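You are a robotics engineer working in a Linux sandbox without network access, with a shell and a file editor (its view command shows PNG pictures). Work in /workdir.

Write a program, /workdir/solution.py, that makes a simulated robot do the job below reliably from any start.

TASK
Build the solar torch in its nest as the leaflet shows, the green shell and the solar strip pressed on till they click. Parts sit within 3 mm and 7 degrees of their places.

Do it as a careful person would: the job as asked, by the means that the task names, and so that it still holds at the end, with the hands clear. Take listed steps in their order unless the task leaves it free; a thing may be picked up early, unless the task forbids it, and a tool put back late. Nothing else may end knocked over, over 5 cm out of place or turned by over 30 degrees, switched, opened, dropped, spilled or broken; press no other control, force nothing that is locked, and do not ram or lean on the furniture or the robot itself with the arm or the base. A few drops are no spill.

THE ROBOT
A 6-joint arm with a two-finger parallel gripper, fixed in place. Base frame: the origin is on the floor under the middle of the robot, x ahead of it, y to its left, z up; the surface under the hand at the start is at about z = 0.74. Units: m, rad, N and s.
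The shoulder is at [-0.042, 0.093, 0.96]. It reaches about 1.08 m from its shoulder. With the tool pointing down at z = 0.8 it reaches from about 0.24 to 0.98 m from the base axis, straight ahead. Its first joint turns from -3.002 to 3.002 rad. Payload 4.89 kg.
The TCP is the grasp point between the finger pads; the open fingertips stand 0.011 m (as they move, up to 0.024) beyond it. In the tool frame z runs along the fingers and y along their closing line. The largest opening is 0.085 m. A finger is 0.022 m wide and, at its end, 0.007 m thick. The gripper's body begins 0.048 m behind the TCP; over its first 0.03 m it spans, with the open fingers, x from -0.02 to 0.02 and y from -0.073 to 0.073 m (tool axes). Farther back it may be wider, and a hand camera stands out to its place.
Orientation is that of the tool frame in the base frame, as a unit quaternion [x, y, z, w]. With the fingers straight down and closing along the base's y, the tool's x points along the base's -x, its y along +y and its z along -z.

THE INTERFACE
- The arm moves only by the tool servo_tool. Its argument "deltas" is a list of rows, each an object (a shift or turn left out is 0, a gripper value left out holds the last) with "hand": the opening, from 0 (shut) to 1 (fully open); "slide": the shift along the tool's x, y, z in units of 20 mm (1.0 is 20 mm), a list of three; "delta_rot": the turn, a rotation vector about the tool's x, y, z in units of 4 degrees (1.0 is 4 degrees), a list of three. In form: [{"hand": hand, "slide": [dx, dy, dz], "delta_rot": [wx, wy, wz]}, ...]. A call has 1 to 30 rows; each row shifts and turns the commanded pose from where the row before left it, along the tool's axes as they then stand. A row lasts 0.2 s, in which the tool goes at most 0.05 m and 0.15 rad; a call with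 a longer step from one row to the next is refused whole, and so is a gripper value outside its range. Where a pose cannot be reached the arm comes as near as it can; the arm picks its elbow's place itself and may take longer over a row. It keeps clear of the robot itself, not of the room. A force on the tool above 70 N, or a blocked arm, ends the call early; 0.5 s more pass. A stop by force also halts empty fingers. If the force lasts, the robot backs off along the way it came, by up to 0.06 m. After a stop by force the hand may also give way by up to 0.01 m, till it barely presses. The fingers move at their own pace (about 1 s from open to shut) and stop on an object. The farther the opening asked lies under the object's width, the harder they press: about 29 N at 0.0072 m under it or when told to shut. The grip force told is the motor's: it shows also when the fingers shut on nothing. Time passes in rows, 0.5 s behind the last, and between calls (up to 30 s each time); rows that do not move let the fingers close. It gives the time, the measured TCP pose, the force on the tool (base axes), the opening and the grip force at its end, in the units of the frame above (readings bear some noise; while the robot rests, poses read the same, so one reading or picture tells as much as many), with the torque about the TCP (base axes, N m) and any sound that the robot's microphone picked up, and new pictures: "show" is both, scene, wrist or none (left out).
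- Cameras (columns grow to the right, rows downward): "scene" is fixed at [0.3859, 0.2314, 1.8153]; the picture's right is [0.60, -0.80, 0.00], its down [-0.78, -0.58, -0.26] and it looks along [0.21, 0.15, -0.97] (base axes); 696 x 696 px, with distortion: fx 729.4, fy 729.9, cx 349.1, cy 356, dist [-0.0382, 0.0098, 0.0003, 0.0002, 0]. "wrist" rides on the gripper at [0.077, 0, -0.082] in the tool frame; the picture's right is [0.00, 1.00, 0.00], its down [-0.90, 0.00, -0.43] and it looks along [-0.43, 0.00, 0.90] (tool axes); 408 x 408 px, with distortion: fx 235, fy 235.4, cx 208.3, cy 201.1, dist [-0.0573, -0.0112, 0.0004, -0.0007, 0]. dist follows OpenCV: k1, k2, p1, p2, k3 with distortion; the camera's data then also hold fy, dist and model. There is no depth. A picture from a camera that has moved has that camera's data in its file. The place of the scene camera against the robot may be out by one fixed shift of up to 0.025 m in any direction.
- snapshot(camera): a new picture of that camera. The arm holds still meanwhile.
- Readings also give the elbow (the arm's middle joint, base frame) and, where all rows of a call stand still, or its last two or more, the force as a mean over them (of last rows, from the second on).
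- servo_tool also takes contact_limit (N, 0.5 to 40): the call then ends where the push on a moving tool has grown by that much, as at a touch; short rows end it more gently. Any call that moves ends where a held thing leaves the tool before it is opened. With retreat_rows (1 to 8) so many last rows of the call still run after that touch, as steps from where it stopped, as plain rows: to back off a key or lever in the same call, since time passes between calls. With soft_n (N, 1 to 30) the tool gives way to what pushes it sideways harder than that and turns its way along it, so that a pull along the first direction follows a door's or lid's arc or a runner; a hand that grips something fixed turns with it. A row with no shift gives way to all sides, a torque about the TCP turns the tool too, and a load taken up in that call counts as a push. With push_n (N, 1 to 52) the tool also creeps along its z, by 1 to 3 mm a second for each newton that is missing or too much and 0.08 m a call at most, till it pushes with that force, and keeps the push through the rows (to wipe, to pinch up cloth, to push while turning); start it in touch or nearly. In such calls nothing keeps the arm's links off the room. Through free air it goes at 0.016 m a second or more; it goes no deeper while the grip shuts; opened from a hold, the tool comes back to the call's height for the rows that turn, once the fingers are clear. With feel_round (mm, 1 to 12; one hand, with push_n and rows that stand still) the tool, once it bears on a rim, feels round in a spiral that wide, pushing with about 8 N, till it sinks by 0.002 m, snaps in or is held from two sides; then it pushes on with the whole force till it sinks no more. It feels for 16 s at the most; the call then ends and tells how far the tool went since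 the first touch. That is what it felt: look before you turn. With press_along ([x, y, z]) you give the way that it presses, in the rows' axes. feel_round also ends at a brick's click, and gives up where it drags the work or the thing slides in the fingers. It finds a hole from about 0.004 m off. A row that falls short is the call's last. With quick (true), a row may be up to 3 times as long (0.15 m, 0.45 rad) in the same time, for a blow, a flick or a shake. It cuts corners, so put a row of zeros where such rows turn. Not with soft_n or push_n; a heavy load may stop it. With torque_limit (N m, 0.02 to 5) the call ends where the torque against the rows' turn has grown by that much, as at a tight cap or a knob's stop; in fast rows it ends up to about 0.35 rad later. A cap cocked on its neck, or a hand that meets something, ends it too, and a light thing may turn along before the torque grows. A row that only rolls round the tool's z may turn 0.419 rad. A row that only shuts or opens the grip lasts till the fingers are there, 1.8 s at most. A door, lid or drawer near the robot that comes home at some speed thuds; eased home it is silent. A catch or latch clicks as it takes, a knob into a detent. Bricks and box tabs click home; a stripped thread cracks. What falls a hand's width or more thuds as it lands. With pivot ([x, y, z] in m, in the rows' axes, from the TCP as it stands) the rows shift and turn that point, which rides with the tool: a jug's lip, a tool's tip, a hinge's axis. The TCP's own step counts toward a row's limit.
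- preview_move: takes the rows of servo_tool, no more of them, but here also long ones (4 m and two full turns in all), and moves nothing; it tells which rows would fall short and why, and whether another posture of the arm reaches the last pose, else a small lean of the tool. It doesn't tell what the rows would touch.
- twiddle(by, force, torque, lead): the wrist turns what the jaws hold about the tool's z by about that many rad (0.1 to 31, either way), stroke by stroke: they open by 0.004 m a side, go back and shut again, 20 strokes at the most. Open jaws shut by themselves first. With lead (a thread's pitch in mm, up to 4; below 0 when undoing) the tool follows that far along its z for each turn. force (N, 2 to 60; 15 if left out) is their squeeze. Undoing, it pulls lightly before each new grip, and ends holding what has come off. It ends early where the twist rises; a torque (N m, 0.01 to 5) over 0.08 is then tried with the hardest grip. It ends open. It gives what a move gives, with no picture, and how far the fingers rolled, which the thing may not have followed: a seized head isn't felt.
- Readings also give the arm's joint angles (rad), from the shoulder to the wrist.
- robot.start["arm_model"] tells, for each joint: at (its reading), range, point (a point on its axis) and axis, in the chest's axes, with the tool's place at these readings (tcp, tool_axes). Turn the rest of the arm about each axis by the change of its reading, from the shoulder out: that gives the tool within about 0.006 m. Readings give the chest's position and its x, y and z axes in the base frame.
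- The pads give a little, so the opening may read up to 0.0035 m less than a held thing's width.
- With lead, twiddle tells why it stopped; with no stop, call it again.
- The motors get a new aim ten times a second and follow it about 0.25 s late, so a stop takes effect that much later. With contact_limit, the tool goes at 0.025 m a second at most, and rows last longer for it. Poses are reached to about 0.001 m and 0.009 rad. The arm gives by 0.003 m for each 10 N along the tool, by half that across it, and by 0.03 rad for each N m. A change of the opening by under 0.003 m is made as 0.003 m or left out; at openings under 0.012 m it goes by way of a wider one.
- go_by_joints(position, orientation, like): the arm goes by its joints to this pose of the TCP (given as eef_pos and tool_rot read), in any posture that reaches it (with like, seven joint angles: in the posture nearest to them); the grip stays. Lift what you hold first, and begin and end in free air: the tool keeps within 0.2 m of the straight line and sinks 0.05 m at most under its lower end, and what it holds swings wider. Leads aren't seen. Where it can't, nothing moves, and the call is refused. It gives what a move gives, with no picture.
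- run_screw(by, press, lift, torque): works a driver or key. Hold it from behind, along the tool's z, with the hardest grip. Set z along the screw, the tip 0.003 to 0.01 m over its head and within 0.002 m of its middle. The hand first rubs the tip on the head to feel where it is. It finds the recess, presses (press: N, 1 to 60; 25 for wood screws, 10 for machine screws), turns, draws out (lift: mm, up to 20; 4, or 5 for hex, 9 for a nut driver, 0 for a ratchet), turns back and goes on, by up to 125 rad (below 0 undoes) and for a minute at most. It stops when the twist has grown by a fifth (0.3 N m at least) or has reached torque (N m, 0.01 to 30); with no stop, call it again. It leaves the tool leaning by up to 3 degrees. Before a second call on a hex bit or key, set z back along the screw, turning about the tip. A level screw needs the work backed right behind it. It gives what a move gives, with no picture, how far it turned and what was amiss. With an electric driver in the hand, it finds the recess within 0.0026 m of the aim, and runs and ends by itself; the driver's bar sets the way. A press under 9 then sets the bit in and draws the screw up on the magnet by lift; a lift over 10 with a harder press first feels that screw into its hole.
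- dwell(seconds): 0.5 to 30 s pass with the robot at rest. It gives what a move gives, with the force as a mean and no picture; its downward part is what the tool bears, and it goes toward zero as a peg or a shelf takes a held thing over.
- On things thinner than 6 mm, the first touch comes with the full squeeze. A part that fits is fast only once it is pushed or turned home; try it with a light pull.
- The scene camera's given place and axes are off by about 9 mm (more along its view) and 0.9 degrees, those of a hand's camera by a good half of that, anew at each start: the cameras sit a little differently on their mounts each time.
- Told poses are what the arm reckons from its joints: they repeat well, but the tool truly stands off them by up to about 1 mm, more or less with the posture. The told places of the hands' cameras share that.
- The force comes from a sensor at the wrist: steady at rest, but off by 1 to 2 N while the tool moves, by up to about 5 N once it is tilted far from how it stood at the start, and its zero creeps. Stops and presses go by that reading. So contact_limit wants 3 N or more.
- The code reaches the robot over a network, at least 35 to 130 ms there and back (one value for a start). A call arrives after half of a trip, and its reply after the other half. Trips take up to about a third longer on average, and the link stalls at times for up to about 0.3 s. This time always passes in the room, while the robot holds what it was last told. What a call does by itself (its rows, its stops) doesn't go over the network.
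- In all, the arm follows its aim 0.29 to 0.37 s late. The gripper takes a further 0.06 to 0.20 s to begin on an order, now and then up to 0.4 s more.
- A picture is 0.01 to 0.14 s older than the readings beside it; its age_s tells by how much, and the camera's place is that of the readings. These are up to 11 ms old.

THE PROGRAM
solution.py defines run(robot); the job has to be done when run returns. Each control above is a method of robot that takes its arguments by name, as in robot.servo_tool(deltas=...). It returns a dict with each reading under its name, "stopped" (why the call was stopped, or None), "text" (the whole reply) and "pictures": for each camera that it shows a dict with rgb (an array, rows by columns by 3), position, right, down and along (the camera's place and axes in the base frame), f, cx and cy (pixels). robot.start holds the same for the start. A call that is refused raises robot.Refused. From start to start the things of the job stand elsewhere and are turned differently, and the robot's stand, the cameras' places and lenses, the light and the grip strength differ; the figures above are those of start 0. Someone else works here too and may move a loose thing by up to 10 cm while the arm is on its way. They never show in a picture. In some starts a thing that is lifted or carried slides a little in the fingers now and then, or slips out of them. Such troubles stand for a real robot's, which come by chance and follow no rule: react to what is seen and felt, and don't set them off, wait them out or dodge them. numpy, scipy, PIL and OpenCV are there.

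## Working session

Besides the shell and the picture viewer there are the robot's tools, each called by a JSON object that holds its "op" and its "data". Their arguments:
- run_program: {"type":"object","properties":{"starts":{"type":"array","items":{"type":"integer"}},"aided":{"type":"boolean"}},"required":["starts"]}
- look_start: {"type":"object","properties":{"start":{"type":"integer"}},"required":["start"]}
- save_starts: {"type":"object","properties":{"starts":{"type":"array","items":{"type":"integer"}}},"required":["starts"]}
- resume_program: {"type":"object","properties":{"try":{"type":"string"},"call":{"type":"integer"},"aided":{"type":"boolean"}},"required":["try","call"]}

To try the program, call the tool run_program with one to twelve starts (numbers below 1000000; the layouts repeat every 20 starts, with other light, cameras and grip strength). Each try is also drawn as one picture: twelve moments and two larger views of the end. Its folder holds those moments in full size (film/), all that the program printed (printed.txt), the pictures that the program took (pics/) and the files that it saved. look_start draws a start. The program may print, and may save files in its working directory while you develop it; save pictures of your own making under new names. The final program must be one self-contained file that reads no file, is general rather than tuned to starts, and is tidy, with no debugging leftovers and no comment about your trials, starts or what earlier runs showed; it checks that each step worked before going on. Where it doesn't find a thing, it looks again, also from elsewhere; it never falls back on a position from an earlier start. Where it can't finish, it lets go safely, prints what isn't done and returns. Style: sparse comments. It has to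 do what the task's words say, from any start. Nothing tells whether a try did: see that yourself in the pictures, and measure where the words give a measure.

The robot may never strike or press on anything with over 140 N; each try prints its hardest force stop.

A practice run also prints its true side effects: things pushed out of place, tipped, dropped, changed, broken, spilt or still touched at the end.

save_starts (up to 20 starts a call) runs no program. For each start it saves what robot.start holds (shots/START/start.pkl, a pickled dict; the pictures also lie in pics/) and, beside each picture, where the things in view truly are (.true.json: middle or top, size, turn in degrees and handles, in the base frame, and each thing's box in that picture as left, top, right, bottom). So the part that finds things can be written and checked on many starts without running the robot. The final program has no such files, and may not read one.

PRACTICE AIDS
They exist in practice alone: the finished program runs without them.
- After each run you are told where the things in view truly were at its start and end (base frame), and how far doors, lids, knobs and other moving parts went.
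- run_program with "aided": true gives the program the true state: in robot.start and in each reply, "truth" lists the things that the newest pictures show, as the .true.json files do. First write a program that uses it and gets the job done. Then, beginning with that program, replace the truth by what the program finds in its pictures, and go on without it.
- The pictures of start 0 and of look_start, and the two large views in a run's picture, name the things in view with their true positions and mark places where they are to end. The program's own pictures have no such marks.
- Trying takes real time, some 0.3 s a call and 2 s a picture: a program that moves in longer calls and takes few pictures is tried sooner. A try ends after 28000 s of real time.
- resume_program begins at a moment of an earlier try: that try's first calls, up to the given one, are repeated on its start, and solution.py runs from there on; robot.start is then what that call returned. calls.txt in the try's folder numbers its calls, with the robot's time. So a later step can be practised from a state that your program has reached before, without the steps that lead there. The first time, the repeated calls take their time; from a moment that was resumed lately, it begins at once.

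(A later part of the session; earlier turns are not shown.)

```bash
cd /workdir; cat src/e_arm.py src/f_bench.py
```

```text
# ---------------------------------------------------------------- arm

SHOULDER = np.array([0.06, 0.0, 0.96])
DOWN = frame(turn=np.pi * Y)
BACK_OFF = frame(-0.1 * Z)
OPEN = 0.085


class Trouble(Exception):
    """Something went amiss that another attempt may mend."""


class Failure(Exception):
    """The job can't be finished."""


def raised(pose, height):
    return moved(pose, height * Z)


def bearing(point):
    return np.arctan2(point[1] - SHOULDER[1], point[0] - SHOULDER[0])


def pointing(position, heading, tilt=0.0):
    """The tool looking down and along the heading; a tilt swings the fingers back under the camera."""
    return flat(position, heading) @ DOWN @ frame(turn=tilt * Y)


def wrist(position, axis):
    """For a tool along axis: the fifth joint's axis, and the middles of the three wrist joints."""
    last = position - 0.242 * axis
    x, y, _ = last - SHOULDER
    swing = np.arctan2(y, x) - np.arcsin(min(0.1333 / np.hypot(x, y), 1))
    across = np.array([-np.sin(swing), np.cos(swing), 0])
    ahead = unit(np.cross(axis, across))
    return ahead, np.array([last - 0.0997 * ahead - 0.1333 * across, last - 0.0997 * ahead, last])


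def roll_of(pose):
    ahead = wrist(pose[:3, 3], pose[:3, 2])[0]
    return np.arctan2(pose[:3, 1] @ ahead, -pose[:3, 0] @ ahead)


def reachable(pose):
    """Whether the pose is in reach, with the last joint short of its stop and the wrist far from its singularity."""
    first, second, _ = wrist(pose[:3, 3], pose[:3, 2])[1]
    return (0.25 < np.linalg.norm(first - SHOULDER) < 0.802 and abs(roll_of(pose)) < 2.98
            and abs(unit(second - first) @ pose[:3, 2]) < 0.8)


def lifted(pose, height):
    """The pose raised to that height, and drawn in where the arm would not reach it there."""
    high, inward = raised(pose, max(height - pose[2, 3], 0)), -flat(Z, bearing(pose[:3, 3]))[:3, 0]
    poses = (moved(high, share * (high[2, 3] - pose[2, 3]) * inward) for share in np.arange(0, 0.7, 0.1))
    return next(filter(reachable, poses), high)


def arm_points(pose, gap):
    ball = 0.075 * unit(np.array(list(product((-1, 0, 1), repeat=3)), float))
    joints = wrist(pose[:3, 3], pose[:3, 2])[1]
    return np.vstack([apply(pose, hand_points(round(gap / MM))), (joints[:, None] + ball).reshape(-1, 3)])


def between(start, end, share):
    """A pose on the straight way, rolled so that the last joint stays in its range."""
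    position = start[:3, 3] + share * (end[:3, 3] - start[:3, 3])
    axis = unit(start[:3, 2] + share * (end[:3, 2] - start[:3, 2]))
    roll = roll_of(start) + share * (roll_of(end) - roll_of(start))
    ahead = wrist(position, axis)[0]
    return from_axes(position, np.sin(roll) * ahead + np.cos(roll) * np.cross(ahead, axis), axis)


def way(start, goals, step):
    """Poses through the goals, each within one row of the one before."""
    poses = []
    for goal in goals:
        marks = [between(start, goal, i / 8) for i in range(9)]
        count = int(8 * max(max(shift / step, turn / 0.12) for shift, turn in map(apart, marks, marks[1:]))) + 1
        poses += [between(start, goal, (i + 1) / count) for i in range(count)]
        start = goal
    return poses


class Arm:
    """Absolute moves on top of the relative rows; a Kalman filter follows the commanded pose."""

    NOISE = np.diag([0.0004 ** 2] * 3 + [0.003 ** 2] * 3)

    def __init__(self, robot):
        self.robot, self.sounds = robot, []
        self.read(robot.start)
        self.aim, self.doubt = self.pose, self.NOISE
        self.mount = inv(self.pose) @ camera_pose(robot.start["pictures"]["wrist"])

    def read(self, reply):
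        self.reply = reply
        self.pose = frame(reply["eef_pos"], Rotation.from_quat(reply["tool_rot"]).as_rotvec())
        self.gap = reply["finger_gap"]
        self.sounds += [str(reply["heard"])] if reply.get("heard") else []

    def view(self):
        return View(self.reply["pictures"]["wrist"], self.pose, self.gap, self.mount)

    def follow(self, start, pushing):
        """Updates the commanded pose from the reading after a call."""
        error = np.r_[self.pose[:3, 3] - self.aim[:3, 3], turn_of(self.pose @ inv(self.aim))]
        lever = np.eye(6)
        lever[:3, 3:] = np.cross(np.eye(3), self.aim[:3, 3] - start[:3, 3]).T
        self.doubt = lever @ self.doubt @ lever.T + 0.01 * self.NOISE
        spread = np.linalg.inv(self.doubt + self.NOISE)
        if self.reply["stopped"] or pushing or error @ spread @ error > 30:
            self.aim, self.doubt = self.pose, 4 * self.NOISE
        else:
            gain = self.doubt @ spread
            self.doubt = self.doubt - gain @ self.doubt
            self.aim = moved(self.aim, *np.split(gain @ error, 2))

    def go(self, *goals, gap=None, step=0.04, rest=0, show=False, **options):
        """Moves through the goals; False if the move was stopped."""
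        poses = way(self.aim, goals, step) + [goals[-1] if goals else self.aim] * rest
        while poses:
            start, rows = self.aim, []
            for pose in poses[:30]:
                delta = inv(self.aim) @ pose
                rows.append({"slide": (delta[:3, 3] / 0.02).tolist(), "delta_rot": (turn_of(delta) / (4 * DEG)).tolist()})
                self.aim = pose
            if gap is not None:
                rows[0]["hand"] = float(np.clip(gap / OPEN, 0, 1))
            poses = poses[30:]
            try:
                self.read(self.robot.servo_tool(deltas=rows, show="wrist" if show and not poses else "none", **options))
            except self.robot.Refused as refusal:
                self.aim = start
                raise Trouble(refusal)
            self.follow(start, "push_n" in options)
            if any(word in str(self.reply["stopped"]) for word in ("passed its limit", "blocked")):
                raise Failure("the arm ran into something")
            if self.reply["stopped"]:
                return False
        return True

    def push(self, force, *goals, **options):
        """Pushes along the fingers with that force, where it stands or on the way through the goals."""
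        self.go(*goals, step=0.004, rest=0 if goals else 7, push_n=force, **options)

    def hand(self, gap):
        self.read(self.robot.servo_tool(deltas=[{"hand": float(np.clip(gap / OPEN, 0, 1))}]))


# ---------------------------------------------------------------- finding things and moving among them

class Bench:
    """Knows where the things are and keeps the arm clear of them."""

    HIGH = 0.33  # over the top, above everything that stands on it
    LOOSE = 0.033  # height of the tallest loose part

    def __init__(self, robot):
        self.arm = Arm(robot)
        self.scene = robot.start["pictures"]["scene"]
        self.parts = make_parts()
        self.nest, self.rack, self.leaflet = Thing("nest", nest()), Thing("rack", rack()), Thing("leaflet", leaflet())
        self.walls = Thing("walls", None)
        self.top, self.bounds = 0.74, None
        self.held = self.in_hand = None
        self.surveys = 0

    def others(self, *but):
        things = [self.nest, self.rack, self.leaflet, self.walls, *self.parts]
        return [thing for thing in things if thing.pose is not None and thing not in but]

    def clearance(self, tool, gap, things, floor=0.0):
        """The least distance of the arm and its load from the things, and from a floor over the top."""
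        points = arm_points(tool, gap)
        if self.held:
            points = np.vstack([points, apply(tool @ self.in_hand, self.held.model.skin(6 * MM))])
        return min([points[:, 2].min() - self.top - floor] + [t.model.distance(apply(inv(t.pose), points)) for t in things])

    def free(self, tool, gap):
        return reachable(tool) and self.clearance(tool, gap, self.others(), self.LOOSE) > 0.01

    def move(self, *goals, **options):
        if not self.arm.go(*goals, **options):
            raise Trouble(self.arm.reply["stopped"])

    def route(self, goal, gap):
        """The ends of the lowest free way across to over the goal, or None."""
        start, gaps = self.arm.aim, {self.arm.gap, self.arm.gap if gap is None else gap}
        for height in np.arange(min(start[2, 3], goal[2, 3]), self.top + 0.4, 0.01):
            a, b = lifted(start, height), lifted(goal, height)
            if all(self.free(pose, g) for pose in [a, b] + way(a, [b], 0.02) for g in gaps):
                return a, b
        return None

    def travel(self, goal, gap=None, **options):
        """Goes up, across and down to the goal."""
        ends = self.route(goal, gap)
        if not ends:
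            raise Trouble("there is no free way")
        a, b = ends
        if gap is not None:
            self.move(a)
        self.move(a, a, b, b, goal, gap=gap, **options)

    def picture(self, tool):
        self.travel(tool, None if self.arm.gap > 0.08 else OPEN, rest=1, show=True)
        return self.arm.view()

    def look(self, point, turn, distance=0.16, tilt=0):
        """One picture of the point or none, from as near to the turn off its bearing and the tilt (degrees) as is free."""
        changes = product((0, 20, -20, 40, -40, 70, -70), (0, 15, -15, -30, -45), (0, 0.025, 0.05, 0.09, 0.14))
        for yaw, lean, extra in sorted(changes, key=lambda c: abs(c[0]) / 40 + abs(c[1]) / 20 + c[2] / 0.04):
            tool = pointing(point, bearing(point) + (turn + yaw) * DEG, (tilt + lean) * DEG)
            tool = tool @ frame(-apply(self.arm.mount, (distance + extra) * Z))
            if self.free(tool, OPEN) and self.route(tool, OPEN):
                return [self.picture(tool)]
        return []

    def overlook(self, point, turn, tilt):
        """A picture from high up, with the wrist over the point."""
        centre = (*point[:2], self.top + self.HIGH + 0.242 * np.cos(tilt * DEG))
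        tool = pointing(centre, bearing(point) + turn * DEG, tilt * DEG) @ frame(0.242 * Z)
        self.rise()
        return self.picture(tool)

    def rise(self):
        for height in np.arange(self.top + self.HIGH, self.arm.aim[2, 3] + 0.01, -0.02):
            if reachable(lifted(self.arm.aim, height)):
                return self.move(lifted(self.arm.aim, height))

    def find_nest(self):
        """Looks from over the middle of what the scene camera shows of the bench."""
        scene = View(self.scene, frame(9 * Z), OPEN, frame(-9 * Z) @ camera_pose(self.scene))
        plan = Plan([scene], (*scene.eye[:2], self.top), 1.5, 0.02, [])
        middle = plan.points[plan.bare.ravel()].mean(0)
        found = []
        for tilt, turn in product((30, 10), (0, 90, -90, 150)):
            view = self.overlook(middle, turn, tilt)
            plan = Plan([view], (*view.eye[:2], self.top), 0.5, 0.006, [])
            for point in blobs(self.nest, plan)[:4]:
                pose = search(self.nest, [view], point, 0.04, [], [Z], 1)[0][1]
                for way_round in (pose, pose @ frame(turn=np.pi * Z)):
                    found.append(fit(self.nest.model, [view], way_round, [], (5, 5, 1), (0.1, 0.1, 3))[::-1])
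            quality, self.nest.pose = best(found)
            note("nest", quality)
            if quality > 0.74:
                return
        if quality < 0.55:
            raise Trouble("the nest was not found")

    def panorama(self):
        """Pictures of the whole bench, from other sides each time."""
        turns = np.arange(-150, 151, 60) + (0, 15, -15)[self.surveys % 3] * np.array([0, 1, 1, 1, 1, 0])
        self.surveys += 1
        return [self.overlook(self.nest.middle, turn, 35) for turn in turns[::1 if roll_of(self.arm.aim) > 0 else -1]]

    def find_furniture(self, views):
        """The bench's edges, the walls to its left and behind it, and the leaflet that stands behind the nest."""
        plan = Plan(views, self.nest.pose[:3, 3], 0.8, 0.008, [self.nest])
        _, labels, stats, _ = cv2.connectedComponentsWithStats(cv2.morphologyEx(np.uint8(plan.bare), cv2.MORPH_OPEN, np.ones((5, 5))))
        points = apply(inv(self.nest.pose), plan.points[labels.ravel() == 1 + stats[1:, cv2.CC_STAT_AREA].argmax()])
        self.bounds = points.min(0)[:2], points.max(0)[:2]
        self.walls.model, self.walls.pose = corner(self.bounds[0][0] / MM, self.bounds[1][1] / MM), self.nest.pose
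        found, others = [], self.others(self.leaflet)
        for x, y in product((-0.12, 0.12), (0.18, 0.28)):
            point = apply(self.nest.pose, (x, y, 0))
            near = nearest(views, point)
            poses = [self.leaflet.resting(Z, yaw_of(self.nest.pose) + yaw * DEG, point) for yaw in range(-36, 37, 6)]
            pose = match_colours(self.leaflet, near, poses, 0.15, others, 40)[0][2]
            found.append(refine(self.leaflet, near, refine(self.leaflet, near, pose, others)[1], others))
        self.leaflet.pose = best(found)[1]
        note("leaflet", [f[2:] for f in found], self.bounds)

    def calibrate(self):
        stations = [(135, 0, -0.06), (45, 20, 0.06), (-45, 0, 0.06), (-135, 20, -0.06)][::1 if roll_of(self.arm.aim) < 0 else -1]
        views = [v for turn, tilt, x in stations for v in self.look(apply(self.nest.pose, (x, 0, 0.015)), turn, 0.19, tilt)]
        if len(views) < 3:
            raise Trouble("the nest can't be seen from close by")
        # All views share this matrix, so the earlier ones are corrected too.
        self.arm.mount[:], self.nest.pose, quality = calibrate(self.nest, views)
        self.top = self.nest.pose[2, 3]
        note("calibrated", quality, self.nest.pose[:3, 3], yaw_of(self.nest.pose) / DEG)
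        if quality < 0.5:
            raise Trouble("the camera could not be calibrated")
        return views

    def on_bench(self, point):
        local = apply(inv(self.nest.pose), point)[:2]
        return (local > self.bounds[0]).all() and (local < self.bounds[1]).all()

    def find(self, thing, views, refuted=()):
        """The thing's likeliest pose on the bench by its colours and shape, or None."""
        others, radius, found = self.others(thing), thing.model.radius, []
        plan = Plan(views, self.nest.pose[:3, 3] + 0.008 * Z, 0.72, max(radius / 12, 0.003), others)
        for point in [p - 0.008 * Z for p in blobs(thing, plan) if self.on_bench(p)][:4 + len(refuted)]:
            merit, pose, *more = search(thing, nearest(views, point), point, 0.6 * radius + 0.005, others, thing.ups)[0]
            found.append((merit - 0.4 * sum(np.linalg.norm(point - p) < 0.02 for p in refuted), pose, *more))
            if found[-1][0] > 0.95:
                break
        note("find", thing, [f[2:] for f in found])
        return best(found)[1]

    def racked(self, part):
        return self.rack.pose @ frame(np.array(RACK_PLACES[part.name]) * MM)

    def survey(self):
        """Finds everything, and calibrates the camera on the way."""
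        self.arm.mount = find_mount(self.arm.view())
        self.find_nest()
        views = self.panorama()
        self.find_furniture(views)
        views += self.calibrate()
        self.rack.pose = self.find(self.rack, views)
        if self.rack.pose is None:
            raise Trouble("the rack was not found")
        strip, shares = self.parts[-1], []
        for self.rack.pose in (self.rack.pose, self.rack.pose @ frame(turn=np.pi * Z)):
            near = nearest(views, self.rack.middle)
            shares.append((match_colours(strip, near, [self.racked(strip)], 0.015, self.others())[0][1], self.rack.pose))
        self.rack.pose = best(shares)[1]
        note("rack", [s[0] for s in shares])
        for part in self.parts:
            part.pose = self.racked(part) if part.name in RACK_PLACES else None
        for part in sorted((part for part in self.parts if part.pose is None), key=lambda p: -p.model.radius):
            part.pose = self.find(part, views)
        return True
```

```bash
cd /workdir; cat src/g_job.py
```

```text
# ---------------------------------------------------------------- the job

@dataclass
class Grip:
    """The tool's pose on a part that lies at pose, with the part's width and the opening to come with."""

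    tool: np.ndarray
    pose: np.ndarray
    width: float
    opening: float

    def at(self, pose):
        return pose @ inv(self.pose) @ self.tool

    def suits(self, gap):
        return 0.5 * self.width < gap < self.width + 6 * MM


class Job(Bench):
    def __init__(self, robot):
        super().__init__(robot)
        self.lower, *_, self.cup, self.lens, self.green, self.strip = self.parts
        self.pressed = self.green, self.strip
        self.done, self.grip, self.lean, self.bumps, self.astray = [], None, 0, 0, False

    def seat(self, part):
        if part is self.lower:
            return self.nest.pose @ frame(PARTING * Z)
        return (self.green if part is self.strip else self.lower).pose @ frame(np.array(part.seat) * MM)

    def seated(self, part):
        """Whether the part lies in its place; for those that are pressed on, whether it is ready for that."""
        seat = self.seat(part)
        off = inv(seat) @ part.like(part.pose, seat)
        shift = apply(off, part.model.middle) - part.model.middle
        shift[2] -= np.clip(shift[2], -2.3 * MM * (part is self.strip), 1 * MM)
        note("off seat", part, shift / MM, turn_of(off) / DEG)
        if part in self.pressed:
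            return np.linalg.norm(shift * (1, 0.5, 1)) < 2.5 * MM and np.linalg.norm(turn_of(off) * (0.4, 1, 1)) < 4 * DEG
        # The lens would tip a cup further that rides on a rib.
        tilt = 3 if part is self.cup and self.lens not in self.done else 6
        return np.linalg.norm(shift) < 2.2 * MM and np.linalg.norm(turn_of(off)) < tilt * DEG

    def near_seat(self, part, pose=None):
        pose = part.pose if pose is None else pose
        if pose is None:
            return False
        shift, turn = apart(part.like(pose, self.seat(part)), self.seat(part))
        return shift < 6 * MM and turn < 12 * DEG

    def in_nest(self, point):
        return (np.abs(apply(inv(self.nest.pose), point)[:2]) < (0.112, 0.05)).all()

    def on_rack(self, thing):
        return (np.abs(apply(inv(self.rack.pose), thing.middle)[:2]) < (0.125, 0.035)).all()

    def on_furniture(self, point):
        return any(t.model.distance(apply(inv(t.pose), [(*point[:2], self.top + 0.004)])) < 0 for t in (self.nest, self.rack))

    # ---- looking

    def follow_torch(self, views):
        """The torch shifts a little in the nest, and rocks between two flats."""
        closed = self.green in self.done
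        shell, seat, found = self.green if closed else self.lower, self.seat(self.lower), []
        for y, roll in product((-0.8, 0.8), [self.lean] if closed else (-2.5, 2.5)):
            pose = seat @ frame(y * MM * Y, roll * DEG * X)
            found.append(fit(shell.model, views, pose, self.others(shell, self.lower), (0.5, 0.5, 0.3),
                             (0.02 if closed else 2, 0.1, 0.3), (3, 2, 1.5, 1.5), seat[:3, :3])[::-1])
        quality, pose = best(found)
        note("torch", [f[0] for f in found], (inv(seat) @ pose)[:3, 3] / MM, turn_of(inv(seat) @ pose) / DEG)
        if quality > 0.4:
            shell.pose = self.lower.pose = pose

    def study(self, part, turn=0):
        """Two close pictures of the part; the lens in the torch shows best from the head's side."""
        point, side = part.middle, 1 if roll_of(self.arm.aim) < 0 else -1
        if part is self.lens and self.in_nest(point):
            turn = 0.3 * turn + (yaw_of(self.nest.pose) - bearing(point)) / DEG % 360 - 180
        views = [v for change in (45, -45) for v in self.look(point, turn + side * change, 0.14 + 0.7 * part.model.radius)]
        note("state", "inspect", part)
        self.take_in(part, views)
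        return views

    def take_in(self, part, views):
        point = part.middle
        if np.linalg.norm(point - self.rack.middle) < 0.13:
            before = self.rack.pose
            pose, quality = fit(self.rack.model, views, before, self.others(self.rack), (2, 2, 0.05), (0.02, 0.02, 0.5))
            for thing in [p for p in self.others(self.nest) if quality > 0.4 and self.on_rack(p)]:
                thing.pose = pose @ inv(before) @ thing.pose
        if self.in_nest(point) and self.near_seat(self.lower) and (self.green in self.done or not self.near_seat(self.green)):
            self.follow_torch(views)

    def at_seat(self, part, views):
        seat = part.pose if part is self.lower and self.near_seat(part) else self.seat(part)
        return [polish(part, views, seat @ frame(x * MM * X), self.others(part), hops=0) for x in (-1, 0, 1)]

    def locate(self, part, views):
        """The part's pose near where it was last known; None if it isn't there."""
        others, ground, seat = self.others(part), np.r_[part.middle[:2], self.top], self.seat(part)
        found = self.at_seat(part, views) if self.in_nest(ground) and part is not self.strip else []
        enough = 0.8 if self.astray else 0.58

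        def add(items):
            found.extend(item for item in items if part is self.lower or possible(part, item[1], others, self.top))

        if best(found)[0] < enough and part.foot[2] > self.top + 0.004:
            pose = seat if self.near_seat(part) and part is not self.lower else part.pose
            starts = [slide(part, views, pose, others)[2]] + [pose] * (part is not self.strip)
            add(polish(part, views, start, others) for start in starts)
        if best(found)[0] < enough and np.linalg.norm((part.middle - seat[:3, 3])[:2]) < 0.03 and part.model.radius < 0.04:
            centre, tilts = frame(part.model.middle), product((0, 5, -5), (0, 20, -20), range(-36, 37, 12))
            tipped = [seat @ centre @ frame((x * MM, 0, 2 * MM), (a * DEG, b * DEG, 0)) @ inv(centre) for x, a, b in tilts]
            add(shortlist(part, views, tipped, others, self.top))
        if best(found)[0] < enough:
            poses = [item[1] for item in search(part, views, ground, 0.05, others, part.ups, 5)]
            add(polish(part, views, pose, others, True) for pose in poses[:3] if not self.on_furniture(apply(pose, part.model.middle)))
        if best(found)[0] < enough and min(t.model.distance(apply(inv(t.pose), [ground]), 0.1) for t in others) < 0.06:
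            add(shortlist(part, views, rummage(part, views, ground, 0.045, others), others, self.top))
        note("locate", part, [f[2:] for f in found])
        merit, pose, *_ = best(found)
        cluttered = self.in_nest(ground) and not self.near_seat(part, pose)
        return settle(part, views, found, others) if merit > (0.56 if cluttered else 0.48) else None

    def inspect(self, part):
        """Fixes the part's pose from close by; failing that, looks round about, all over, in its seat, and from other sides."""
        known, views, refuted = part.pose, [], []
        guesses = (lambda: known,
                   lambda: self.find(part, views, refuted) if views else None,
                   lambda: self.find(part, self.panorama(), refuted),
                   lambda: self.seat(part))
        for turn, guess in product((0, 25, -25, 70, -70), guesses):
            part.pose = guess()
            if part.pose is not None:
                views = self.study(part, turn)
                pose = self.locate(part, views) if views else None
                if pose is not None:
                    part.pose, self.astray = pose, False
                    note("truth", part)
                    return views
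                note(">>> not there", part)
                refuted.append(part.foot)
        part.pose = None
        raise Failure(f"the {part.name} was not found")

    # ---- choosing grips

    def fits(self, part, tool, width):
        """The widest opening with which the hand can come down to that pose, or None."""
        if not (reachable(tool) and reachable(raised(tool, 0.11)) and tool[2, 2] < -0.4 and abs(tool[2, 1]) < 0.4):
            return None
        others = self.others(part, self.lower) if self.near_seat(part) else self.others(part)
        margin = max(1, 2 * self.bumps - 1) * MM
        for opening in (width + 14 * MM, width + 9 * MM, width + 5 * MM):
            stages = (0, width), (0, opening), (0.02, opening)
            if all(self.clearance(raised(tool, h), gap, others, -0.5 * MM - margin) > margin for h, gap in stages):
                return opening
        return None

    def direct_grip(self, part, pose):
        """A grip with which the part can go from that pose straight to its seat."""
        seat, found = self.seat(part), []
        obstacles = [thing for thing in self.others(part, self.nest, *self.done) if thing is not self.rack]
        for rank, (x, y, z, turn, width) in enumerate(part.grips):
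            width *= MM
            for same, flip in product(part.looks_like(pose), (0, 180)):
                local = pointing((x * MM, y * MM, z * MM + tip(width)), (turn + flip) * DEG)
                opening = self.fits(part, same @ local, width)
                if opening and reachable(seat @ local) and self.clearance(seat @ local, opening, obstacles) > 2 * MM:
                    rolls = np.array([roll_of(tool) for tool in (self.arm.aim, same @ local, seat @ local)])
                    cost = rank + 0.2 * np.abs(np.diff(rolls)).sum() - 250 * (opening - width) + 20 * (same @ local)[2, 2]
                    found.append((-cost, Grip(same @ local, same, width, opening)))
        return best(found)[1]

    def room(self, part, point):
        """How far a point of the bench's top is from the other things; none beyond its edges."""
        return self.on_bench(point) * min(t.model.distance(apply(inv(t.pose), [point + 0.005 * Z]), 0.2) for t in self.others(part))

    def free_spot(self, part):
        """A clear place on the bench, near the front of the nest."""
        spots = sorted(product(np.arange(-0.3, 0.31, 0.03), np.arange(-0.26, -0.09, 0.03)), key=lambda s: np.hypot(s[0], s[1] + 0.1))
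        points = [apply(self.nest.pose, (x, y, 0)) for x, y in spots]
        points = [p for p in points if np.linalg.norm((p - SHOULDER)[:2]) > 0.42]
        return max(points, key=lambda point: min(self.room(part, point), part.model.radius + 0.05))

    def can_topple(self, part, tool):
        """Whether a part stood on its end has room to fall after the hand, as that backs away."""
        foot, back = np.r_[tool[:2, 3], self.top], -unit(tool[:3, 2] * (1, 1, 0))
        return self.free(tool @ BACK_OFF, OPEN) and all(self.room(part, foot + k * part.model.radius * back) > 0.04 for k in (1, 1.6, 2.2))

    def any_grips(self, part):
        """Grips from any side, the steep and deep ones first; a skew one turns a part that is free to follow."""
        skews = (0, 15, -15, 30, -30) if part.foot[2] < self.top + 0.004 else (0,)
        ways = product((0, 15, -15, 30, -30, 38, -38, 45, -45), skews, ((9, 0), (5, 0), (2, 0), (2, 4), (2, 9)))
        ways = sorted(ways, key=lambda w: abs(w[0]) / 30 + abs(w[1]) / 10 - w[2][0] / 5 + w[2][1] / 8)
        for (tilt, skew, (depth, aside)), (middle, axis, width), same, sign in product(ways, part.holds, part.looks_like(part.pose), (1, -1)):
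            y = frame(turn=skew * DEG * Z)[:3, :3] @ same[:3, :3] @ axis * sign
            if abs(y[2]) > 0.4 or (aside and abs(tilt) < 30):
                continue
            width = width * MM + abs(np.sin(skew * DEG)) * part.model.radius
            tool = from_axes(apply(same, np.array(middle) * MM), y, unit(y * y[2] - Z)) @ frame(turn=tilt * DEG * Y)
            tool = tool @ frame((aside * MM * np.sign(tool[2, 0]), 0, depth * MM - tip(width)))
            points = apply(inv(tool) @ same, part.model.skin(3 * MM))
            opening = gripper(round(width / MM) + 4).distance(points) > 0 and self.fits(part, tool, width)
            if opening and gripper(round(opening / MM)).distance(points) > 0:
                yield Grip(tool, same, width, opening)

    def detour(self, part):
        """A grip, and a pose to set the part down in from which it can be taken better; or None."""
        spot, grips = self.free_spot(part), list(self.any_grips(part))
        # Set down leaning, a squat part topples onto its base; a long one is stood on its end for that.
        leaning = [part.ups[0] + 0.55 * side for side in (X, -X, Y, -Y) if part.model.high[2] < part.model.radius]
        leaning = [0.3 * Z + X, 0.3 * Z - X] if part.model.radius > 0.04 else leaning
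        ups = [part.ups[0], *leaning, *(up for up in part.ups[1:] if unit(np.array(up)) @ part.pose[2, :3] < 0.9)]
        rests = [[part.resting(up, yaw * DEG, spot) for yaw in range(0, 360, 15)] for up in ups]
        if part.name in RACK_PLACES:
            rests.insert(0, part.looks_like(self.racked(part), True))
        for poses, grip in product(rests, grips):
            steep = [pose for pose in poses if grip.at(pose)[2, 2] < (-0.4 if part.on_end(pose) else -0.62)]
            for pose in sorted(steep, key=lambda p: abs(roll_of(grip.at(p)) - roll_of(grip.tool))):
                if self.fits(part, grip.at(pose), grip.width) and (not part.on_end(pose) or self.can_topple(part, grip.at(pose))):
                    return grip, pose
        return None

    # ---- handling

    def check_hold(self):
        if not self.grip.suits(self.arm.gap):
            raise Trouble("it left the fingers")

    def descend(self, *tools, limit=5):
        """Goes gently down through the poses or to a touch; gives the height left."""
        self.arm.go(*tools, step=0.004, contact_limit=limit)
        return self.arm.pose[2, 3] - tools[-1][2, 3]

    def pick(self, part, grip, views):
        self.travel(raised(grip.tool, 0.035), grip.opening, rest=1, show=True)
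        view, others = self.arm.view(), self.others(part)
        note("state", "hover", part)
        before = min(fit(part.model, [v], grip.pose, others, (1, 1, 0.1), (0.1, 0.1, 1))[1] for v in views)
        now = fit(part.model, [view], grip.pose, others, (1, 1, 0.1), (0.1, 0.1, 1))
        note("hover", part, before, now[1], (inv(grip.pose) @ now[0])[:3, 3] / MM)
        if now[1] < 0.45 * before:
            raise Trouble("it has been moved")
        if self.descend(grip.tool, limit=6) > 2.5 * MM:
            self.bumps += 1
            raise Trouble("something is in the fingers' way")
        slip = (inv(grip.tool) @ self.arm.pose)[:3, 3] * (1, 0, 1)
        self.arm.hand(0)
        if not grip.suits(self.arm.gap):
            self.arm.hand(grip.opening)
            raise Trouble("the fingers did not close on it")
        self.grip, self.held, self.in_hand, part.pose = grip, part, frame(-slip) @ inv(grip.tool) @ grip.pose, None
        note("gripped", part, self.arm.gap / MM, slip / MM, grip.opening / MM)
        self.move(raised(self.arm.aim, 0.025), step=0.013)
        self.check_hold()

    def look_in_hand(self):
        """Follows a slide of the held part, from the newest picture."""
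        view, found = self.arm.view(), []
        note("state", "hand", self.held)
        model, pinch = self.held.model, view.tool @ frame((tip(view.gap) - 0.005) * Z)
        centre = view.tool @ self.in_hand @ frame(model.middle)
        for drop, swing in product((0, 3, 6, 9), (0, 3, -3, 6, -6, 10, -10)):
            pose = raised(pinch @ frame(turn=swing * DEG * Y) @ inv(pinch) @ view.tool @ self.in_hand, -drop * MM)
            pose, quality = fit(model, [view], pose, [], (0.08, 0.03, 2), (0.03, 1, 0.03), axes=view.tool[:3, :3])
            shift, turn = apart(pose @ frame(model.middle), centre)
            found.append((quality - 0.022 * (shift / MM + turn / DEG), inv(view.tool) @ pose))
        note("in hand", self.held, found[0][0], best(found)[0])
        merit, pose = best(found)
        if merit > 0.25:
            note("slid", (pose - self.in_hand)[:3, 3] / MM, turn_of(pose @ inv(self.in_hand)) / DEG)
            self.in_hand = pose

    def put(self, pose, way_in):
        """Lowers the held part to the pose, feeling about where it catches."""
        part, lead = self.held, way_in.lead * MM
        self.travel(raised(pose, lead + 0.014) @ inv(self.in_hand), rest=1, show=True)
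        for x, y in [(0, 0), (-1, 0), (1, 0), (0, 1), (0, -1)]:
            def tool(height, ahead=0.0):
                shift = apply(flat(height * Z, yaw_of(pose)), ((1.3 * x + ahead) * MM, 1.3 * y * MM, 0))
                return moved(pose, shift) @ inv(self.in_hand)

            self.check_hold()
            self.look_in_hand()
            note("truth", part)
            lowest = max(pose[2, 3] + way_in.floor * MM - apply(tool(0), tip(self.arm.gap) * Z)[2], -2.5 * MM)
            self.move(tool(max(lead, lowest) + 4 * MM), step=0.01)
            bend = [tool(lowest + h * MM, a * way_in.ahead) for h, a in ((6.5, 0), (5, 1), (1, 1)) if way_in.ahead]
            height = lowest + self.descend(*bend, tool(lowest), limit=8 if part is self.lower else 5)
            enough = max(way_in.slack * MM, lowest + 1.2 * MM)
            note("down", part, (x, y), height / MM, lowest / MM, (inv(tool(0)) @ self.arm.pose)[:3, 3] / MM, bool(self.arm.reply["stopped"]))
            if enough < height < lead + 3 * MM and way_in.feel:
                self.arm.push(6, feel_round=way_in.feel)
                height = self.arm.pose[2, 3] - tool(0)[2, 3]
                note(">>> felt", part, height / MM, (inv(tool(0)) @ self.arm.pose)[:3, 3] / MM, self.arm.reply["stopped"])
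                self.move(raised(self.arm.aim, max(lowest - height, 0)), rest=2)
            self.check_hold()
            if height < enough:
                return self.release(pose)
            self.move(raised(self.arm.aim, max(lead - height, 0) + 0.014), step=0.01, rest=2, show=True)
        raise Trouble("it does not go in")

    def release(self, pose):
        part, self.held = self.held, None
        part.pose = pose
        self.arm.hand(OPEN if part.on_end(pose) else max(self.grip.width, self.arm.gap, 4 * MM) + 9 * MM)
        if part.on_end(pose):
            self.move(self.arm.aim @ BACK_OFF, step=0.01)
        self.move(raised(self.arm.aim, 0.02), step=0.01)

    def drag(self, part):
        """Draws a part that the fingers can't get round into the open, with the shut fingertips on its top."""
        others, skin, above = self.others(part), apply(raised(part.pose, 2 * MM), part.model.skin(5 * MM)), part.middle + Z
        top = above - Z * part.model.hits(part.pose, above, [part.middle], 0.5 * MM)[0][0]

        def room(shift):
            return sum(min(t.model.distance(apply(inv(t.pose), skin + shift / k)) for t in others) * k for k in (1, 2, 5))

        shifts = [0.05 * flat(Z, yaw * DEG)[:3, 0] for yaw in range(0, 360, 30)]
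        shifts = sorted((shift for shift in shifts if self.on_bench(top + 3 * shift)), key=room, reverse=True)
        for shift, tilt, yaw in product(shifts[:4], (0, 15, -15, 30, -30), range(0, 360, 15)):
            tool = pointing(top, yaw * DEG, tilt * DEG) @ frame((np.sign(tilt) * 8 * MM, 0, -tip(0)))
            poses = raised(tool, 0.11), raised(tool, 0.02), tool, moved(tool, shift / 2), moved(tool, shift)
            if all(reachable(pose) and self.clearance(pose, 0, others) > 1.5 * MM for pose in poses):
                self.travel(raised(tool, 0.015), 0.0, rest=3)
                self.descend(raised(tool, -0.005), limit=4)
                note("drag", part, shift / MM, tilt, (self.arm.pose - tool)[:3, 3] / MM)
                self.arm.push(5, moved(self.arm.aim, shift))
                part.pose, self.bumps, self.astray = moved(part.pose, shift), 0, True
                return self.move(raised(self.arm.aim, 0.02), step=0.01)
        raise Trouble("there is no way to take it")

    def press(self, part):
        """Presses the part on with the shut fingers till it clicks, so that the torch ends on a known flat."""
        keel = apply(inv(self.nest.pose) @ self.lower.pose, (-0.0114, 0, -0.017))
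        self.lean = 3 if keel[1] > 0 else -3
        spot = (0, -self.lean * MM, 0.039 if part is self.strip else 0.035)
        tools = [self.nest.pose @ frame(keel, self.lean * DEG * X) @ pointing(spot + tip(0) * Z, flip) for flip in (0, np.pi)]
        tool = min(tools, key=lambda t: abs(roll_of(t) - roll_of(self.arm.aim)) - 9 * reachable(t))
        self.travel(raised(tool, 0.012), 0.0, rest=3)
        left = self.descend(raised(tool, -0.006), limit=4)
        note("touch", left / MM - 6, keel[1] / MM)
        for force in (23, 29, 36):
            if not self.clicked():
                self.arm.push(force)
                note("push", force, (inv(tool) @ self.arm.pose)[:3, 3] / MM, self.arm.sounds)
        self.move(raised(self.arm.aim, 0.02), step=0.01)
        return self.clicked()

    def clicked(self):
        return any(word in sound for sound in self.arm.sounds for word in ("snap", "click"))

    def let_go(self):
        """Sets down what is still held, and lifts the hand clear."""
        part = self.held
        if part:
            self.arm.hand(0)
            now = self.arm.pose @ self.in_hand
            middle = apply(now, part.model.middle)
            if self.arm.gap > 1.2 * MM:
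                spot = self.free_spot(part)
                pose = moved(now, spot - np.r_[middle[:2], apply(now, part.model.points)[:, 2].min()])
                self.travel(raised(pose @ inv(self.in_hand), 0.02))
                self.descend(raised(pose @ inv(self.in_hand), -0.012))
                self.release(pose)
            else:
                self.held, part.pose = None, part.resting(part.ups[0], yaw_of(now), np.r_[middle[:2], self.top])
        self.arm.go(raised(self.arm.aim, 0.03), step=0.015)

    def step(self, part):
        """Brings the part one step nearer to its place; True once it is there."""
        if part in self.pressed and self.clicked():
            return True
        views = self.inspect(part)
        if self.seated(part):
            if part not in self.pressed or self.press(part):
                return True
            views = self.inspect(part)
        grip = self.direct_grip(part, part.pose)
        if grip:
            self.pick(part, grip, views)
            self.put(self.seat(part), part.way_in)
        elif plan := self.detour(part):
            grip, pose = plan
            note("detour", part, grip.tool[:3, 2], grip.width, pose[2, :3])
            self.pick(part, grip, views)
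            self.put(pose, WayIn(10, 4.8 if self.on_furniture(pose[:3, 3]) else 9))
        else:
            self.drag(part)
        return False

    def persist(self, name, action, attempts):
        """Repeats the action till it gives True, and clears the hand after each trouble."""
        troubled = False
        for _ in range(attempts):
            try:
                if troubled:
                    self.let_go()
                troubled = False
                if action():
                    return
            except Trouble as trouble:
                print(f"{name}: {trouble}")
                troubled = self.astray = True
        raise Failure(f"no success with the {name}")

    def install(self, part):
        self.arm.sounds, self.bumps = [], 0
        self.persist(part.name, lambda: self.step(part), 18)
        self.done.append(part)

    def check_inside(self):
        """Before the torch is closed: a part may have been nudged while a later one went in."""
        views = self.study(self.lower)
        for part in self.parts[1:-3]:
            merit, part.pose, *_ = best(self.at_seat(part, views))
            note("check", part, merit)
            if merit < 0.48 or not self.seated(part) or part not in self.done:
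                self.done = [other for other in self.done if other is not part]
                self.install(part)
        return True

    def build(self):
        self.persist("survey", self.survey, 3)
        for part in self.parts:
            if part is self.green:
                self.persist("inner parts", self.check_inside, 2)
            if part is self.strip:
                self.persist("torch", lambda: self.study(self.green), 3)
            self.install(part)

    def withdraw(self):
        self.let_go()
        self.rise()
        return True


def run(robot):
    job = Job(robot)
    try:
        job.build()
    except Failure as failure:
        print(f"Stopped: {failure}.")
    try:
        job.persist("retreat", job.withdraw, 3)
    except Failure as failure:
        print(f"Stopped: {failure}.")
    left = [part.name for part in job.parts if part not in job.done]
    print("Not fitted: " + ", ".join(left) if left else "The torch is built.")
```

```bash
cd /workdir/dev; cat lib.py t_true.py t_poss.py t_case.py t_rank.py see.py notes.py spy.py inject.py sub.py
```

```text
import sys,pickle,time,glob,json; sys.path.insert(0,'/workdir/dev')
from mont import mont
exec(compile(''.join(open(f).read() for f in sorted(glob.glob('/workdir/src/[a-z]_*.py'))),'/workdir/dev/all.py','exec'))
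open('/workdir/dev/all.py','w').write(''.join(open(f).read() for f in sorted(glob.glob('/workdir/src/[a-z]_*.py'))))
np.set_printoptions(precision=2,suppress=True,linewidth=200)
def load(run): return pickle.load(open(glob.glob(f'/workdir/runs/{run}*/log.pkl')[0],'rb'))
MOUNT0=frame((.0769,0,-.0815),(0,np.radians(-25.51),0))@frame(turn=(0,0,np.pi/2))
FIX0=frame(np.array([1.80,-1.50,10.6])*MM,np.array([-7.3,1.2,-4.4])*MM)
def tool(r): return frame(r['eef_pos'],Rotation.from_quat(r['tool_rot']).as_rotvec())
def mk(r,mount=MOUNT0@FIX0):
    v=View(r['pictures']['wrist'],tool(r),r['finger_gap'],mount); v.rgb=r['pictures']['wrist']['rgb']; return v
def overlay(v,items,scale=2,crop=None,col=(0,0,255)):
    im=cv2.resize((255*(v.rgb[...,::-1]/255.)**.8).astype(np.uint8),None,fx=scale,fy=scale,interpolation=cv2.INTER_CUBIC)
    for m,P in items:
        pts,*_=m.outline((inv(P)@v.pose)[:3,3],2.5/235); px=v.project(apply(inv(v.pose)@P,pts))
        for p in px[v.inside(px)]: cv2.circle(im,tuple(np.round(((p+.5)*scale-.5)*16).astype(int)),12,col,-1,cv2.LINE_AA,4)
    if crop is not None:
        c=(v.project(apply(inv(v.pose),[crop[0]]))[0]*scale).astype(int); r=int(crop[1]*scale)
        im=cv2.getRectSubPix(im,(2*r,2*r),tuple(map(float,c)))
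    return im
def pr(P): return '%s %s'%(P[:3,3]*1e3,np.degrees(Rotation.from_matrix(P[:3,:3]).as_euler('xyz')))
TRUTH=pickle.load(open('/workdir/dev/truth.pkl','rb'))
def true_nest(s):
    t=TRUTH[s%20]['round lens']; return flat((*t['centre'][:2],.74),round(t['yaw']/45)*45*DEG)@frame((-.1805,.0396,0))
def spy(run,s): return pickle.load(open(f'/workdir/runs/{run}_start{s}/log.pkl','rb'))
def told(r):
    c=r['pictures']['wrist']; return inv(tool(r))@from_axes(c['position'],unit(np.array(c['down'])),unit(np.array(c['along'])))
NAMES={'lower shell':'lower shell','pin block':'charging pin block','battery':'torch battery','circuit board':'circuit board','switch':'switch block','lamp cup':'lamp cup','lens':'round lens','green shell':'upper shell','solar strip':'solar strip','leaflet':'leaflet'}
def note(*a): pass
def states(run,s): return pickle.load(open(f'/workdir/runs/{run}_start{s}/states.pkl','rb'))
def job_at(L,st):
    class R: start=dict(L[st['at']][2])
    R.start['pictures']=dict(wrist=L[0][2]['pictures']['wrist'],scene=None)
    j=Job(R); j.arm.mount=st['mount']; j.top=st['top']; j.bounds=st['bounds']; j.in_hand=st['in_hand']
    j.walls.model=corner(j.bounds[0][0]/MM,j.bounds[1][1]/MM)
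    for t in [j.nest,j.rack,j.leaflet,j.walls,*j.parts]: t.pose=st['poses'][t.name]
    j.by={p.name:p for p in j.parts}; j.done=[j.by[n] for n in st['done']]
    return j
def pics(L,st,n=2):
    out=[i for i in range(st['at'],-1,-1) if (L[i][2].get('pictures') or {}).get('wrist')][:n][::-1]
    return [mk(L[i][2],st['mount']) for i in out]
def truth_at(L,i,name):
    for k in range(i,-1,-1):
        for t in L[k][2].get('truth') or []:
            if t['name']==NAMES.get(name,name): return t
import sys,lib; from lib import *
from t_loc import err
def true_poses(p,t):
    c=frame(p.model.middle); out=[]
    if p.symmetry==ROUND:
        for s in (1,-1):
            for yaw in range(0,360,10): out.append(frame(t['centre'],yaw*DEG*Z)@frame(turn=s*(90-t['tilt'])*DEG*Y)@inv(c))
        return out
    for az in range(0,360,15):
        R=frame(turn=t['tilt']*DEG*np.array([np.cos(az*DEG),np.sin(az*DEG),0]))
        for y in (range(0,360,30) if abs(t['tilt']-90)<20 else [0]):
            P=R@frame(turn=y*DEG*Z); out.append(frame(t['centre'],(t['yaw']*DEG-yaw_of(P))*Z)@P@inv(c))
    return out
if __name__=='__main__':
  ims=[]
  for spec in sys.argv[1:]:
    run,s,at=spec.split('/'); L=spy(run,s); st=[x for x in states(run,s) if x['at']==int(at)][-1]; j=job_at(L,st); p=j.by[st['part']]; vs=pics(L,st); j.lean=3
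    j.take_in(p,vs); t=truth_at(L,st['at'],p.name); others=j.others(p)
    f=sorted((fit(p.model,vs,P,others,(1,1,1),(4,4,4),(3,2,1.5))[::-1] for P in true_poses(p,t)),key=lambda a:-a[0])[:4]
    m,P,q,sh=best(polish(p,vs,P,others) for _,P in f)
    print(spec,p.name,'merit %.2f q %.2f share %.2f'%(m,q,sh),err(L,st,p,P),'possible',possible(p,P,others,j.top),'propped',propped(p,P,others),'colour %.2f'%match_colours(p,vs,[P],.003,others,11)[0][1])
    for v in vs: ims.append(cv2.resize(overlay(v,[(p.model,P)],3,(np.array(t['centre']),50)),(390,390)))
  while len(ims)%4: ims.append(ims[0]*0)
  cv2.imwrite('/tmp/see.png',np.vstack([np.hstack(ims[i:i+4]) for i in range(0,len(ims),4)]))
import sys,lib; from lib import *
old=lib.possible
def poss(thing,pose,others,top):
    r=old(thing,pose,others,top)
    if not r:
        pts=apply(pose,thing.model.skin(thing.model.radius/5)); 
        txt=[(o.name,round(o.model.distance(apply(inv(o.pose),pts))/MM,1),round(o.model.distance(apply(inv(o.pose),pts).mean(0)[None])/MM,1)) for o in others]
        if np.linalg.norm(apply(pose,thing.model.middle)-t['centre'])<.004 and len(seen)<3: seen.append(1); print('   rejected',((apply(pose,thing.model.middle)-t['centre'])/MM).round(1),[x for x in txt if x[1]<1])
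    return r
lib.possible=poss
for spec in sys.argv[1:]:
    run,s,at=spec.split('/'); L=spy(run,s); st=[x for x in states(run,s) if x['at']==int(at)][-1]; j=job_at(L,st); p=j.by[st['part']]; vs=pics(L,st); j.lean=3; seen=[]
    t=truth_at(L,st['at'],p.name); print(spec); j.take_in(p,vs); j.locate(p,vs)
import sys,lib; from lib import *
from t_loc import err
out=[]; lib.note=lambda *a: out.append(a)
for spec in sys.argv[1:]:
    run,s,at=spec.split('/'); L=spy(run,s); st=[x for x in states(run,s) if x['at']==int(at)][-1]; j=job_at(L,st); p=j.by[st['part']]; vs=pics(L,st); j.lean=3; j.astray=True
    t0=time.time(); j.take_in(p,vs); pose=j.locate(p,vs); f=out[-1][2]
    if pose is None:
        q=j.find(p,vs,[p.foot]); print(spec,p.name,'none',' '.join('%.2f/%.2f'%a for a in f),'find',None if q is None else err(L,st,p,q)); continue
    p.pose=pose; e=err(L,st,p,pose); txt='seated' if j.seated(p) else 'direct' if j.direct_grip(p,pose) else 'detour' if j.detour(p) else ''
    if not txt:
        class A(Exception): pass
        def tr(goal,*a,**k): raise A(goal)
        j.travel=tr
        try: j.drag(p)
        except A as a: import traceback; fr=a.__traceback__.tb_next.tb_frame.f_locals; txt='drag %s tilt %s'%(fr['shift']@j.nest.pose[:3,:3]/MM,fr['tilt'])
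        except Trouble as a: txt=str(a)
    print(spec,p.name,e[0],'%.0f %.0f'%e[1:],' '.join('%.2f/%.2f'%a for a in f),txt,'at',np.round(apply(inv(j.nest.pose),p.middle)/MM),'%.0fs'%(time.time()-t0),flush=True)
import sys,lib; from lib import *
from t_true import true_poses
for spec in sys.argv[1:]:
    run,s,at=spec.split('/'); L=spy(run,s); st=[x for x in states(run,s) if x['at']==int(at)][-1]; j=job_at(L,st); p=j.by[st['part']]; vs=pics(L,st); j.lean=3
    j.take_in(p,vs); t=truth_at(L,st['at'],p.name); others=j.others(p)
    f=sorted((fit(p.model,vs,P,others,(1,1,1),(4,4,4),(3,2,1.5))[::-1] for P in true_poses(p,t)),key=lambda a:-a[0])[:4]
    m,T,q,sh=best(polish(p,vs,P,others) for _,P in f)
    got=[]; old=lib.match_colours
    def spy_mc(*a,**k): r=old(*a,**k); got.append(r); return r
    lib.match_colours=spy_mc; ground=np.r_[p.middle[:2],j.top]; kept=lib.rummage(p,vs,ground,.045,others); lib.match_colours=old
    c=frame(p.model.middle)
    def d(P): a=apart(p.like(P,T)@c,T@c); return a[0]/MM,a[1]/DEG
    print(spec,p.name,'guess off',((p.middle-t['centre'])/MM).round(),'truth score',['%.0f %.2f'%(x[0]/MM**2,x[1]) for x in old(p,vs,[T],.002,others,11)])
    for h,r in enumerate(got):
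        near=[(i,x) for i,x in enumerate(r) if d(x[2])[0]<7 and d(x[2])[1]<25]
        print('  h',h,'top %.0f'%(r[0][0]/MM**2),'at',(apply(r[0][2],p.model.middle)-t['centre']).round(3)/MM,[(i,'%.0f'%(x[0]/MM**2),'%.0f/%.0f'%d(x[2]),possible(p,x[2],others,j.top)) for i,x in near[:2]])
    print('  kept',['%.0f/%.0f'%d(P) for P in kept])
    for P in sorted(kept,key=lambda P:d(P)[0]+d(P)[1]/3)[:2]:
        Q,q=fit(p.model,vs,P,others,(3,3,4),(12,12,12),(7,6,5,4,3,2,1.5)); r=polish(p,vs,Q,others)
        print('  fit','%.0f/%.0f'%d(P),'-> %.0f/%.0f'%d(Q),'q %.2f'%q,'polish %.2f'%r[0],possible(p,r[1],others,j.top),propped(p,r[1],others),'near',[round(o.model.distance(apply(inv(o.pose),[ground]),.1)/MM) for o in others])
import sys; from lib import *
def true_pose(p,t):
    return t
ims=[]
for spec in sys.argv[2:]:
    run,s,at=spec.split('/'); L=spy(run,s); st=[x for x in states(run,s) if x['at']==int(at)][-1]; j=job_at(L,st); p=j.by[st['part']]
    t=truth_at(L,st['at'],p.name); print(spec,p.name,np.round(apply(inv(j.nest.pose),t['centre'])/MM),t['yaw']-yaw_of(j.nest.pose)/DEG,t['tilt'], 'believed', None if p.pose is None else np.round(apply(inv(j.nest.pose),p.middle)/MM))
    for v in pics(L,st): ims.append(cv2.resize(overlay(v,[],3,(np.array(t['centre']),int(sys.argv[1]))),(390,390)))
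while len(ims)%4: ims.append(ims[0]*0)
cv2.imwrite('/tmp/see.png',np.vstack([np.hstack(ims[i:i+4]) for i in range(0,len(ims),4)]))


_NAMES={'lower shell':'lower shell','pin block':'charging pin block','battery':'torch battery','circuit board':'circuit board','switch':'switch block','lamp cup':'lamp cup','lens':'round lens','green shell':'upper shell','solar strip':'solar strip','leaflet':'leaflet'}
def _fmt(a):
    if isinstance(a, Thing): return a.name
    if isinstance(a, (float, np.floating)): return '%.2f' % a if abs(a) > .8 or a == 0 else ('%.3f' % a).rstrip('0')[:5]
    if isinstance(a, (list, tuple, np.ndarray)): return '[' + ' '.join(_fmt(x) for x in a) + ']'
    return str(a)
NOTES, STATES = [], []
def note(*a):
    import sys
    log = SPY.log
    if a[0] == 'state':
        job = sys._getframe(1).f_locals['self']
        STATES.append(dict(tag=a[1], part=a[2].name, at=len(log) - 1, mount=job.arm.mount.copy(), top=job.top, bounds=job.bounds, done=[p.name for p in job.done], in_hand=job.in_hand,
                           poses={t.name: t.pose for t in [job.nest, job.rack, job.leaflet, job.walls, *job.parts]}))
        return
    if a[0] in ('truth', 'find'):
        part = a[1]; job = sys._getframe(1).f_locals['self']
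        pose = part.pose if part.pose is not None else (job.arm.pose @ job.in_hand if job.held is part else None)
        if a[0] == 'find': pose = best(sys._getframe(1).f_locals['found'])[1]
        ts = [t for _, _, r in log[-(1 if a[0] == 'truth' else 12):] for t in r.get('truth') or [] if t['name'] == _NAMES.get(part.name)]
        if ts and pose is not None:
            t = ts[-1]; R = flat(Z, yaw_of(pose))[:3, :3]
            a = a + ('err', (apply(pose, part.model.middle) - t['centre']) @ R / MM, 'yaw %.0f' % ((yaw_of(pose) / DEG - t['yaw'] + 180) % 360 - 180), 'tilt %.0f/%s' % (np.arccos(min(pose[2, 2], 1)) / DEG, t['tilt']))
        elif a[0] == 'truth': return
    NOTES.append('%d t%.0f ' % (len(log) - 1, log[-1][2]['time']) + ' '.join(_fmt(x) for x in a))
_print = print
def print(*a):
    NOTES.append('%d t%.0f ' % (len(SPY.log) - 1, SPY.log[-1][2]['time']) + '>>> ' + ' '.join(map(str, a))); _print(*a)


import pickle as _pickle, traceback as _traceback
_run = run
class _Spy:
    def __init__(self, robot):
        self._r = robot; self.Refused = robot.Refused; self.log = []
        self.start = self._keep('start', {}, robot.start)
    def _keep(self, name, kw, reply):
        r = dict(reply)
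        if r.get('pictures'): r['pictures'] = {k: v for k, v in r['pictures'].items() if k == 'wrist'}
        self.log.append((name, kw, r))
        out = dict(reply); out.pop('truth', None); return out
    def __getattr__(self, name):
        def call(**kw): return self._keep(name, kw, getattr(self._r, name)(**kw))
        return call
def run(robot):
    global SPY
    SPY = _Spy(robot)
    try: _run(SPY)
    except Exception: print(_traceback.format_exc())
    finally:
        _pickle.dump(SPY.log, open('log.pkl', 'wb')); _pickle.dump(STATES, open('states.pkl', 'wb')); open('notes.txt', 'w').write('\n'.join(NOTES) + '\n')


import os as _os, sys as _sys
_PLAN = {}
def _plan(robot):
    import re
    seed = int(abs(robot.start['pictures']['scene']['f']) * 1000 + abs(robot.start['eef_pos'][0]) * 1e4)
    rng = np.random.default_rng(seed)
    pool = POOL
    names = rng.choice(pool, COUNT, replace=False)
    _PLAN.update({str(n): rng.uniform(-.25, .85) for n in names})
_old_getattr = _Spy.__getattr__
def _getattr(self, name):
    plain = _old_getattr(self, name)
    if name != 'servo_tool': return plain
    def call(**kw):
        f = _sys._getframe(1); names = []
        while f: names.append((f.f_code.co_name, f.f_locals.get('self'))); f = f.f_back
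        job = next((s for n, s in names if isinstance(s, Job)), None)
        if job and job.held and job.held.name in _PLAN and (_PLAN[job.held.name] < 0 or any(n == 'travel' for n, _ in names) and len(kw['deltas']) > 5):
            share = _PLAN.pop(job.held.name); rows = [dict(r) for r in kw['deltas']] + [{}] * 2; k = 1 if share < 0 else min(int(share * len(rows)), len(rows) - 4, 26)
            rows[k] = dict(rows[k], hand=min(1, (job.arm.gap + .012) / OPEN))
            plain(deltas=rows[:k + 4], show='none')
            out = plain(deltas=[{'hand': 0}]); out['stopped'] = 'INJECT %s left the tool' % job.held.name
            SPY.log[-1][2]['stopped'] = out['stopped']
            return out
        return plain(**kw)
    return call
_Spy.__getattr__ = _getattr
_run2 = run
def run(robot):
    _plan(robot); _run2(robot)
def sub(p,*pairs):
    p='/workdir/'+p; s=open(p).read()
    for a,b in pairs:
        assert s.count(a)==1,(p,a,s.count(a)); s=s.replace(a,b)
    open(p,'w').write(s)
```

```bash
cd /workdir/dev; cp -r ../src /tmp/src_028; export OMP_NUM_THREADS=1 OPENBLAS_NUM_THREADS=1; python3 t_true.py 028/76/128 028/77/138 028/87/130; python3 t_poss.py 028/76/128 028/77/138 028/87/130
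```

```text
028/76/128 lens merit 0.94 q 0.80 share 0.69 (array([ 0.14, -0.93,  0.53]), np.float64(9.737416119591131), np.float64(-15.224369155247203)) possible True propped True colour 0.53
028/77/138 lens merit 0.61 q 0.56 share 0.27 (array([-0.46, -1.24,  0.34]), np.float64(-46.845778663470355), np.float64(0.45917705283552834)) possible True propped True colour 0.06
028/87/130 lens merit 0.90 q 0.74 share 0.79 (array([ 1.1 , -0.16, -0.02]), np.float64(41.05862986336149), np.float64(-176.27411230276257)) possible True propped True colour 0.66
028/76/128
028/77/138
028/87/130
```

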